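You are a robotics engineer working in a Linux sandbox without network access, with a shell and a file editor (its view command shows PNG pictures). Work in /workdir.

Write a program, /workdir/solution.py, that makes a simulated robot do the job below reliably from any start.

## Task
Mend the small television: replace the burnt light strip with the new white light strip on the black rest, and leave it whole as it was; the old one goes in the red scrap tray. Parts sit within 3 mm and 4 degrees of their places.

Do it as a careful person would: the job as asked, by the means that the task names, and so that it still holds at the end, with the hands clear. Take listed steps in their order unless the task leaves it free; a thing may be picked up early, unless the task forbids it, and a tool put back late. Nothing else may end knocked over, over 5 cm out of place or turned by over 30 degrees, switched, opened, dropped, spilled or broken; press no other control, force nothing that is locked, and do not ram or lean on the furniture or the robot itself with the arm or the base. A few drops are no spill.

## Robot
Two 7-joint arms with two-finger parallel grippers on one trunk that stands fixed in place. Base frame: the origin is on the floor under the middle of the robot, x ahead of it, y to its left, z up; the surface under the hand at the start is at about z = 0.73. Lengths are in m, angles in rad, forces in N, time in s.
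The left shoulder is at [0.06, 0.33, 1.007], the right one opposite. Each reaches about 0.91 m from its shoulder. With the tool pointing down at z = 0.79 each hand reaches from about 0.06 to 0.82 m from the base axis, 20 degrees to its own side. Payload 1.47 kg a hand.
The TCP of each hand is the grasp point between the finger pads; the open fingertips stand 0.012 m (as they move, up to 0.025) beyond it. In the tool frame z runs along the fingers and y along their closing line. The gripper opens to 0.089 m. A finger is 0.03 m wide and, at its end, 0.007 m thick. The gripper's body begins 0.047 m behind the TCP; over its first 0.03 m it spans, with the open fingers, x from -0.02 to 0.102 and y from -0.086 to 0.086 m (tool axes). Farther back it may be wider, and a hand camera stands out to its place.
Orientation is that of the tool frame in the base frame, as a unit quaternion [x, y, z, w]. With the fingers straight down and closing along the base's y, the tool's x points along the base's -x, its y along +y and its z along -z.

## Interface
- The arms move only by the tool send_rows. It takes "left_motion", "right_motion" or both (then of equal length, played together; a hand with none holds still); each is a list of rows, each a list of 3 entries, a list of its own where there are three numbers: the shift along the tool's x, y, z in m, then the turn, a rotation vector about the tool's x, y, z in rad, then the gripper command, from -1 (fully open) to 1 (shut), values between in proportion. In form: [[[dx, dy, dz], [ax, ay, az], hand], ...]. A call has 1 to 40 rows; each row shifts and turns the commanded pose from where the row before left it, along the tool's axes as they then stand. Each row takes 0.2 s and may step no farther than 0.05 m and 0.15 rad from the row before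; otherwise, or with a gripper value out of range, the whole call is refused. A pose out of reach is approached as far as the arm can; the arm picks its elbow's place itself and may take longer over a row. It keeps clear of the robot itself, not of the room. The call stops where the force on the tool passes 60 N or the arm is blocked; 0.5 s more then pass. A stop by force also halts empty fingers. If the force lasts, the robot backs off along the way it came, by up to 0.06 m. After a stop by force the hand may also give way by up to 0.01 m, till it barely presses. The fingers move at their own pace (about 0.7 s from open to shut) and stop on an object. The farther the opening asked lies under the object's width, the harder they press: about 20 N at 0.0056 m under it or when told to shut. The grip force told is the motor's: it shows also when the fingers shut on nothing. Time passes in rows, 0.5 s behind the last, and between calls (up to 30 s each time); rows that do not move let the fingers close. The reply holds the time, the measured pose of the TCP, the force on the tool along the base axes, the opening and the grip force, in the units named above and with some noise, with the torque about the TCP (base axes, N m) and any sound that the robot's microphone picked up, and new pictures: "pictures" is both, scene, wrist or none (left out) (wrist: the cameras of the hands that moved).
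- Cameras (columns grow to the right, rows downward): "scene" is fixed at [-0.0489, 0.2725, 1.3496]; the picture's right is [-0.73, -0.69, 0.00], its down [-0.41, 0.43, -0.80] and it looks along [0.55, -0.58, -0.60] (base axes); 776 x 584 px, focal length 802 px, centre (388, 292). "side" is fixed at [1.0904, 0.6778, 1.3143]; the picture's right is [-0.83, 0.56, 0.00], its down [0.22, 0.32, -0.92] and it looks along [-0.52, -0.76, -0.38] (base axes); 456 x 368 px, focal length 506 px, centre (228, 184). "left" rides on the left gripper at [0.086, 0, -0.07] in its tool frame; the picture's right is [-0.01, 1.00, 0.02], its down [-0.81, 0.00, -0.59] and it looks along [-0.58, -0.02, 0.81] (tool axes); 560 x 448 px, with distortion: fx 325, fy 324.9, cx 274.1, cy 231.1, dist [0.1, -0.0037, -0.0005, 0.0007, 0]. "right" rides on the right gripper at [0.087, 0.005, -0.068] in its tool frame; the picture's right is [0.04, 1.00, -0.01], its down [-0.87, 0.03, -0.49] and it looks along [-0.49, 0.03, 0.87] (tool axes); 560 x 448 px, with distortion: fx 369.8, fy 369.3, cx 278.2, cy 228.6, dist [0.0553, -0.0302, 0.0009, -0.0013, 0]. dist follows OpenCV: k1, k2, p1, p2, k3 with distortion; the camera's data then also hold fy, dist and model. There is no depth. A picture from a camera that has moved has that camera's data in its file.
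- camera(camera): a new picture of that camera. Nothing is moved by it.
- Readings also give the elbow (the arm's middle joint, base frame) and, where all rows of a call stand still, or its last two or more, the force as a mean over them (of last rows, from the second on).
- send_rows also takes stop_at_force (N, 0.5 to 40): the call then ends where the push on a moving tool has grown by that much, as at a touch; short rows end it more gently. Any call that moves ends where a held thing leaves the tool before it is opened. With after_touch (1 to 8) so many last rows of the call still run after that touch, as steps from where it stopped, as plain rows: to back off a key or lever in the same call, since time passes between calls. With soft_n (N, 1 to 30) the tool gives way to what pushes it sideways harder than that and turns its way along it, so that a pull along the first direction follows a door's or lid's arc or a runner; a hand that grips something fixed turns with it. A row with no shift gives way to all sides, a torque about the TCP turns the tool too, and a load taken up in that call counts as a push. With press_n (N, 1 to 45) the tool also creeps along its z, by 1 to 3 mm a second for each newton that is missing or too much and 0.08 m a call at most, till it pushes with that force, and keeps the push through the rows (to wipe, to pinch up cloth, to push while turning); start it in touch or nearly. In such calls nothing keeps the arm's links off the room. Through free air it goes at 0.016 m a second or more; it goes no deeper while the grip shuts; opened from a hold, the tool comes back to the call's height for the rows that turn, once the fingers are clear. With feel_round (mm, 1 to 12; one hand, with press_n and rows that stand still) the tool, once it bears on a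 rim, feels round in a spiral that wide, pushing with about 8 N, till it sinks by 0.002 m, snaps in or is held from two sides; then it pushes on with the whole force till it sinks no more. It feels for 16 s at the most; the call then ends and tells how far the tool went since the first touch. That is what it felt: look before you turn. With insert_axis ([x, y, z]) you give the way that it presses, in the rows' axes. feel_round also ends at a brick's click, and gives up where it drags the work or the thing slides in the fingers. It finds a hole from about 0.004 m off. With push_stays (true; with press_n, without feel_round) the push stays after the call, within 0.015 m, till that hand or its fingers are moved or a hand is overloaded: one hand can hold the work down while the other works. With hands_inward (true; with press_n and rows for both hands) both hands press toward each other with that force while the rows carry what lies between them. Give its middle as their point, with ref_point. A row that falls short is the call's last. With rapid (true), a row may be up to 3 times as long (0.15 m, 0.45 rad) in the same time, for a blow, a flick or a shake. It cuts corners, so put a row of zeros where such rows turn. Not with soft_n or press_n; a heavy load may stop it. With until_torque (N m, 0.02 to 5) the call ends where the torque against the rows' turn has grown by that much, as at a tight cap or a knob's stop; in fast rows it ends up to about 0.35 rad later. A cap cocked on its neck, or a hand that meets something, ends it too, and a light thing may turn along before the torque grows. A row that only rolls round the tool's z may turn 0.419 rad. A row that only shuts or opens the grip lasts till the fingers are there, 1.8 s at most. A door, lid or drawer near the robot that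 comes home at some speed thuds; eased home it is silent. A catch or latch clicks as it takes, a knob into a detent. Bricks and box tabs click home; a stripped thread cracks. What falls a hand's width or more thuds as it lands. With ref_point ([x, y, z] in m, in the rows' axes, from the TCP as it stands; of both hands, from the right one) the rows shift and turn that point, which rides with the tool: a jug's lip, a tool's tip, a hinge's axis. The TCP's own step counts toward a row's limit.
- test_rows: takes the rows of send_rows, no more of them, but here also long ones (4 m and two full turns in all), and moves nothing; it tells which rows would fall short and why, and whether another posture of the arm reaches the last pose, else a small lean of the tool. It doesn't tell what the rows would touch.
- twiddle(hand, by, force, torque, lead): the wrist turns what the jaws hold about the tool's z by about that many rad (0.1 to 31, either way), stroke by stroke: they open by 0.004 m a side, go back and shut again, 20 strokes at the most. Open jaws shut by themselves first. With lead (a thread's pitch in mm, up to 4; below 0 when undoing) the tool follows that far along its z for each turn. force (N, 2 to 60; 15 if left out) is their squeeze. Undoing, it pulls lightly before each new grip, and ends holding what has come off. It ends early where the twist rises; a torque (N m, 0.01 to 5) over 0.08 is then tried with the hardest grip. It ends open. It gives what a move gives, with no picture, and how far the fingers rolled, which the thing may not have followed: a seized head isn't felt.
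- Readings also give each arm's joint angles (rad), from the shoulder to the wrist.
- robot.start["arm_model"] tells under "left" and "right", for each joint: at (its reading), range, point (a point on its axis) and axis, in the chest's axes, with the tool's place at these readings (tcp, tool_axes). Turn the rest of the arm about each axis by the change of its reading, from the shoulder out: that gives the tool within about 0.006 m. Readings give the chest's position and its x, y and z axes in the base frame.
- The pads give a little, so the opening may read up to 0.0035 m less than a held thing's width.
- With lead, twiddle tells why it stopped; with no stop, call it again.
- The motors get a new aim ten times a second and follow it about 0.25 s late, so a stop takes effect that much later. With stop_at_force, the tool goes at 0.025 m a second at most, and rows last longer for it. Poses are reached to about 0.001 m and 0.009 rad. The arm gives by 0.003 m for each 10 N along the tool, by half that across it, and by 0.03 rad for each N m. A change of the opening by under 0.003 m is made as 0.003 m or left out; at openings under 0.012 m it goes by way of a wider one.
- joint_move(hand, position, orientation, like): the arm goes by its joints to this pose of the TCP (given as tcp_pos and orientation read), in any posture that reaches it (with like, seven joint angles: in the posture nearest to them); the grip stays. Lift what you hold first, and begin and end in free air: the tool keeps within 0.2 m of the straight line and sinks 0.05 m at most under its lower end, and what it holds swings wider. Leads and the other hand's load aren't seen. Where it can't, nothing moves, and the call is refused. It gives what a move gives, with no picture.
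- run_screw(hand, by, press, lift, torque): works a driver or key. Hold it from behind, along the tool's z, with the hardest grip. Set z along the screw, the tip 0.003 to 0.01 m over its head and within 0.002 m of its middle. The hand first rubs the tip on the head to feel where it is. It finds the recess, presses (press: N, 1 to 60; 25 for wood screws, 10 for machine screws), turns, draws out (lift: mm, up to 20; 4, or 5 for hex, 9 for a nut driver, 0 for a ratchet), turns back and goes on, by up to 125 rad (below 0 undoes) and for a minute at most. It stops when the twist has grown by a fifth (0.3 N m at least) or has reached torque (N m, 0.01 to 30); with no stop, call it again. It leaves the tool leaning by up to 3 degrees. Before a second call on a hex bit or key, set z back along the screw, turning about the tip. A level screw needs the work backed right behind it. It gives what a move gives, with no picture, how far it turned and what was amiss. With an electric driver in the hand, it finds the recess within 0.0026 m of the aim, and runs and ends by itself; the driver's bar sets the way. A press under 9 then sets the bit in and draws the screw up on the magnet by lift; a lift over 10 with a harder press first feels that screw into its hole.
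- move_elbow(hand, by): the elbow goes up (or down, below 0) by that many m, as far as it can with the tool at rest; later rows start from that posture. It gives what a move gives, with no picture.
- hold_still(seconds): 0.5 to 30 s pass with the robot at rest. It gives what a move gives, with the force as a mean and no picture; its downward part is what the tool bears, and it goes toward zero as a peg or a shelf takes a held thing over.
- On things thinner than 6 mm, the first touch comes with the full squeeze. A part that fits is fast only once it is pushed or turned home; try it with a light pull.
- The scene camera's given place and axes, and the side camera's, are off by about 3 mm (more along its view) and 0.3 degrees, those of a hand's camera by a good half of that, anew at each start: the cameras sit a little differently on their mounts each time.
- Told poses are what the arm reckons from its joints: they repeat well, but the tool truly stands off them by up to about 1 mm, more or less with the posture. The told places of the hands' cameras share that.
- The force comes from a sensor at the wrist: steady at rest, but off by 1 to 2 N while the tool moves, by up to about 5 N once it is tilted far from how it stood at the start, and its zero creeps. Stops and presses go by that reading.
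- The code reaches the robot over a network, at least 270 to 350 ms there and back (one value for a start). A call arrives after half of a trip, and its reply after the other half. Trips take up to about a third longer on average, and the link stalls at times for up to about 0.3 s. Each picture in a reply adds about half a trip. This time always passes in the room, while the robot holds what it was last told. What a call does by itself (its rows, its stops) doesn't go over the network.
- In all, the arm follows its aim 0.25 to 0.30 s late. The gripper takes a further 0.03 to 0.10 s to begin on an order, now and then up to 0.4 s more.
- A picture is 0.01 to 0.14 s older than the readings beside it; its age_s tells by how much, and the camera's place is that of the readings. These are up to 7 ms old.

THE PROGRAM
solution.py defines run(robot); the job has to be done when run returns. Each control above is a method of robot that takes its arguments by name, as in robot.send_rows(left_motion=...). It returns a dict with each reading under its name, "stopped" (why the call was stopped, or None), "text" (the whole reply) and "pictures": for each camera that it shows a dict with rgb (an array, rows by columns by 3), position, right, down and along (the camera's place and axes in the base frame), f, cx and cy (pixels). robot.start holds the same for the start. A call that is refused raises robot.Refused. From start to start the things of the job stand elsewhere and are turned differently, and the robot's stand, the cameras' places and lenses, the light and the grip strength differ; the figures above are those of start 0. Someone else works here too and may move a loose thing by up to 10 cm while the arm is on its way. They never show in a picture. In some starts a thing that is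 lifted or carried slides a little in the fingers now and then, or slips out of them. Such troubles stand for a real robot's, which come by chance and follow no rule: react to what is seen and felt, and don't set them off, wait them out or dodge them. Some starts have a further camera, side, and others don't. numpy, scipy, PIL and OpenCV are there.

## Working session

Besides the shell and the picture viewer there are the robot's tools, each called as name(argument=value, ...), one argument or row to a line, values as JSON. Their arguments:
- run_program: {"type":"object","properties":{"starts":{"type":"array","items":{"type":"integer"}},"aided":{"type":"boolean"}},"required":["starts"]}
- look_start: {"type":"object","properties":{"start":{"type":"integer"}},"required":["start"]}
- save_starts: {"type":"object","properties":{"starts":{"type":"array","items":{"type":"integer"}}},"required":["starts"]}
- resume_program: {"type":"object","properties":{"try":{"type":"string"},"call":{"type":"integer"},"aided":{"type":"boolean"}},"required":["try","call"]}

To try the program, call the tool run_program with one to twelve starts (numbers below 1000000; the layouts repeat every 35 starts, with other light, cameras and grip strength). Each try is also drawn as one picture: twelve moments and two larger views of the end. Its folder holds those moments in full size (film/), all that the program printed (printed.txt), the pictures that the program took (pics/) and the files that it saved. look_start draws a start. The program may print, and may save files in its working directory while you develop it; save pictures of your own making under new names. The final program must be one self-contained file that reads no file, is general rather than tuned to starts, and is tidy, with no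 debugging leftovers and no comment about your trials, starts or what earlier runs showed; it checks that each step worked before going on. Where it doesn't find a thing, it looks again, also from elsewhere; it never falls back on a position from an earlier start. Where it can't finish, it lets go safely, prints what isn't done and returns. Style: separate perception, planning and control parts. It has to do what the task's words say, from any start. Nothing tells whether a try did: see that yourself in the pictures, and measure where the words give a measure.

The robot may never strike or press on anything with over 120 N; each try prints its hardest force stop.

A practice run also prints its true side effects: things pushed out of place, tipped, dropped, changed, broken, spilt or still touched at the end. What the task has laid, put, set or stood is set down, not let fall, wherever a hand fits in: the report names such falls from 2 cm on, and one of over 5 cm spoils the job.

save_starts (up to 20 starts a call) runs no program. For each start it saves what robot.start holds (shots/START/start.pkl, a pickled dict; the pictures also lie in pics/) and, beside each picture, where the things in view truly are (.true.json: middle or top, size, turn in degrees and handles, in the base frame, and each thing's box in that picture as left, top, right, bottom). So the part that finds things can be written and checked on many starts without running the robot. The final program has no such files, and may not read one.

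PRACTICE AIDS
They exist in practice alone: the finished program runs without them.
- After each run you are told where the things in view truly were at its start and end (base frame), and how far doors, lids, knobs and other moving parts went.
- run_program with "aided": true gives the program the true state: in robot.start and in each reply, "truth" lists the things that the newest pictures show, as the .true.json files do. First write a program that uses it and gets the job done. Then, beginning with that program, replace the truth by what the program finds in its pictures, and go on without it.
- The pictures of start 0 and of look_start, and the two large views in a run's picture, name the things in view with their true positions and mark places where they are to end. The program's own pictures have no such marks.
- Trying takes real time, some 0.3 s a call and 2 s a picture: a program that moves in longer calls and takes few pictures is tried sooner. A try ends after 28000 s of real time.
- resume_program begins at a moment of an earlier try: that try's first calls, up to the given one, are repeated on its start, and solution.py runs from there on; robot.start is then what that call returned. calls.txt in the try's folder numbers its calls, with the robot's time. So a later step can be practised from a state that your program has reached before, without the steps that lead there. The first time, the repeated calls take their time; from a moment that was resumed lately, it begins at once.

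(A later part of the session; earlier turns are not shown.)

View /tmp/in073.png

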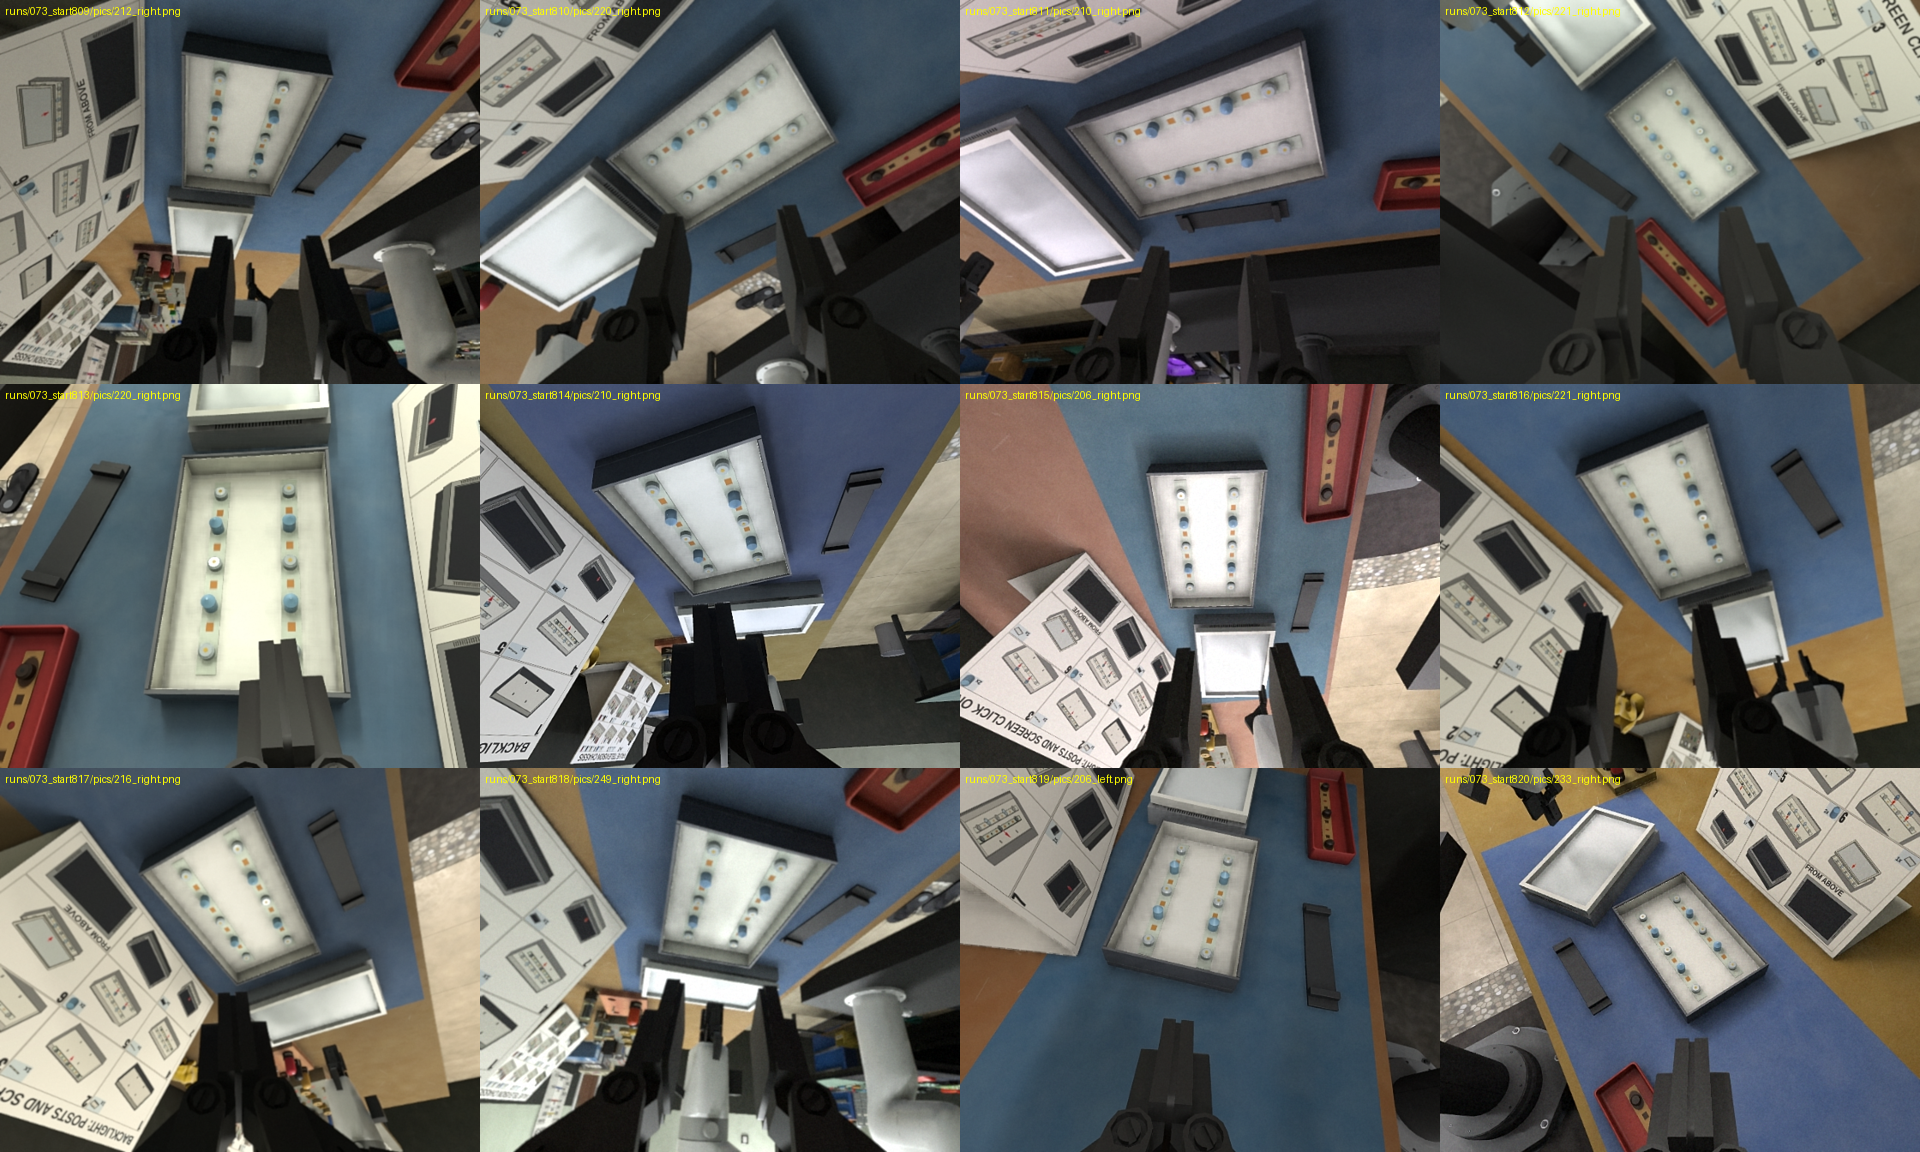

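View /tmp/ends073.png

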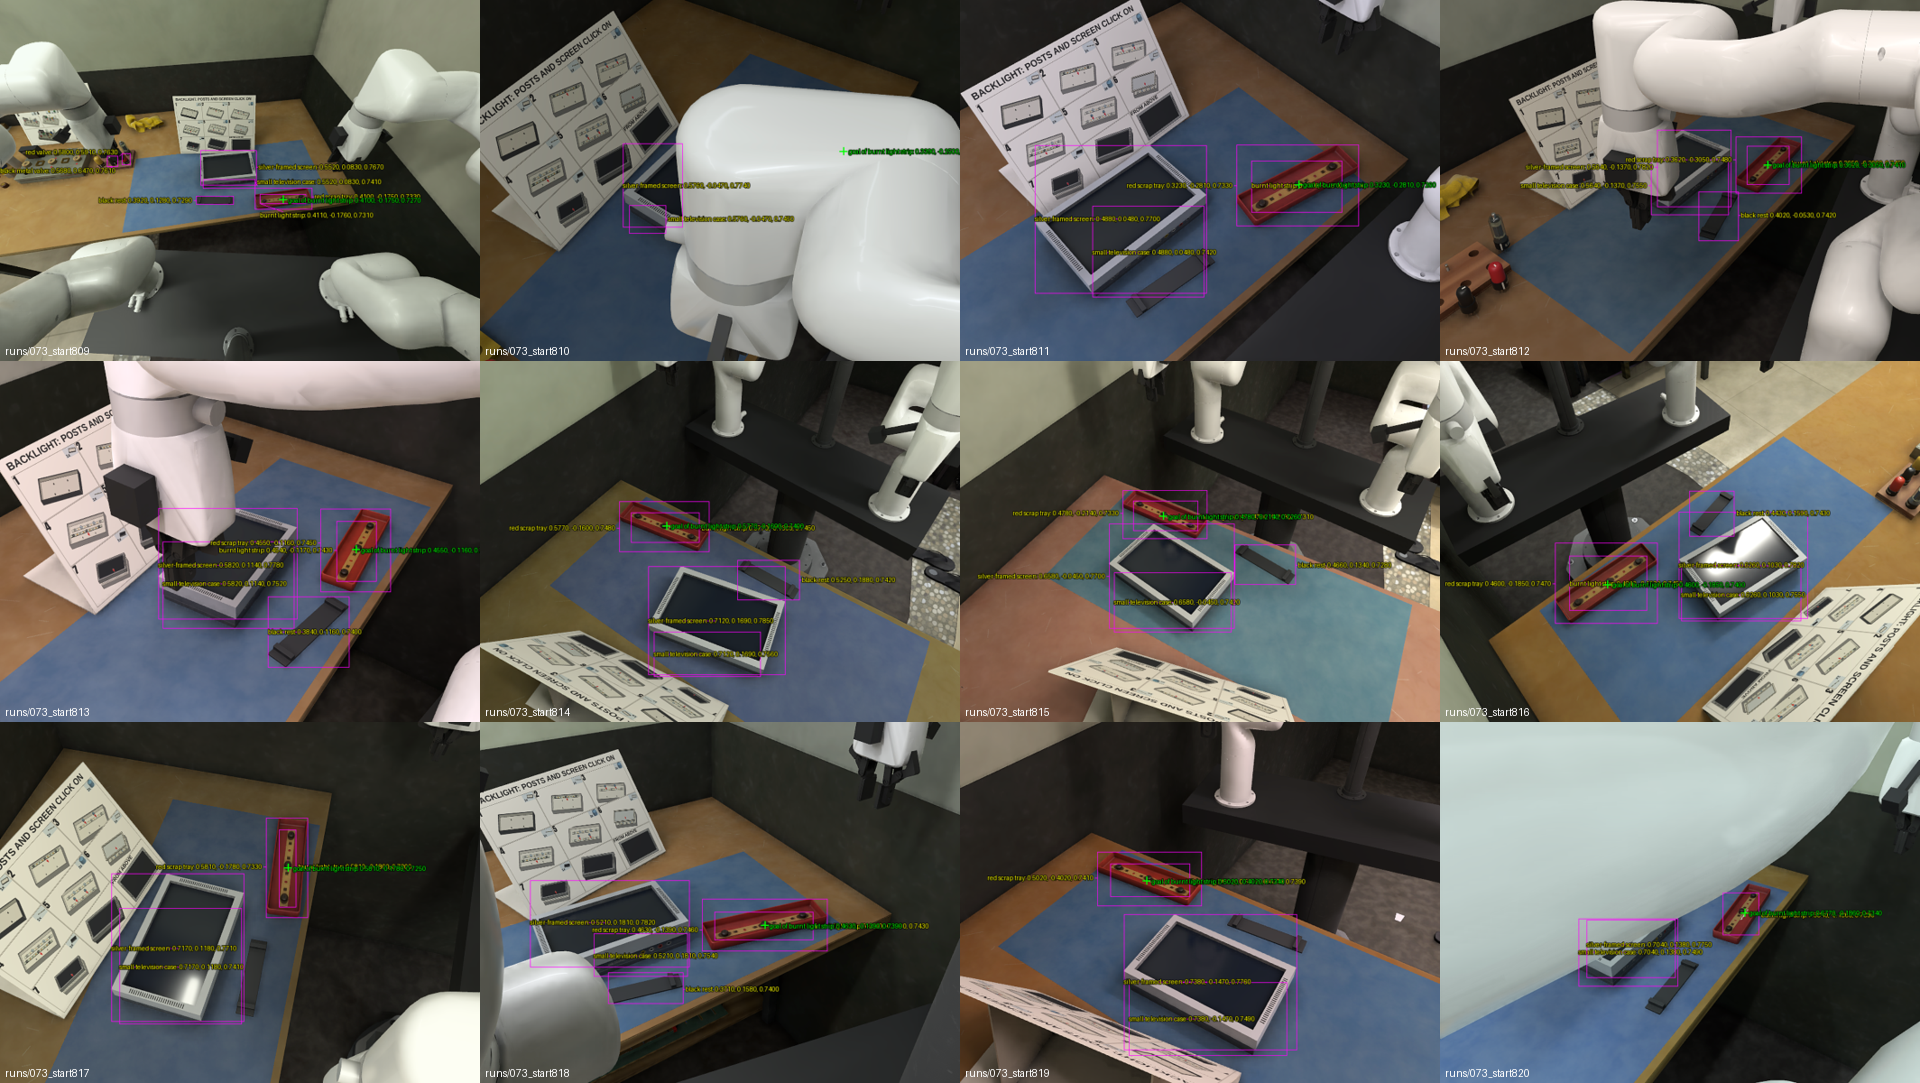

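View /tmp/p820.png

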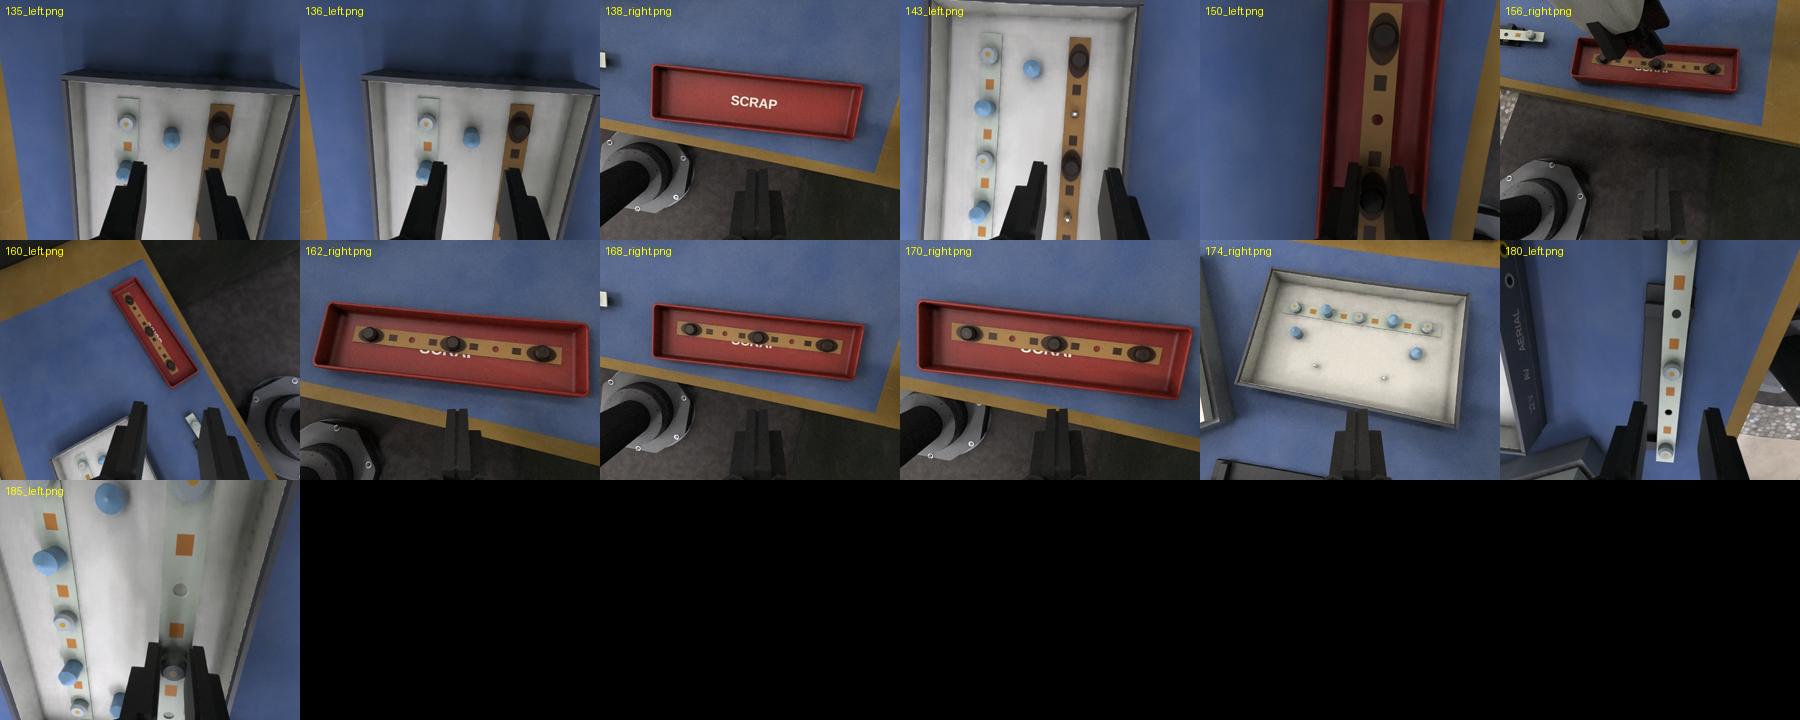

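```bash
cd /workdir && cmp solution.py runs/073_start820/solution.py && echo identical; grep -n -i -E "truth|debug|[^_]open\(|imwrite|pickle|TODO" solution.py; grep -n "^import\|^from\|print(" solution.py
```

```text
identical
9:import contextlib
10:import functools
11:import itertools
12:from dataclasses import dataclass
14:import cv2
15:import numpy as np
16:from scipy import fft
17:from scipy.spatial import ConvexHull
18:from scipy.spatial.distance import cdist
19:from scipy.spatial.transform import Rotation
1535:            print("An arm leant on something.")
2274:                print(f"Couldn't {name}: {trouble}.")
2277:            print("Not done:", "; ".join(name for name, _ in steps[index:]))
```

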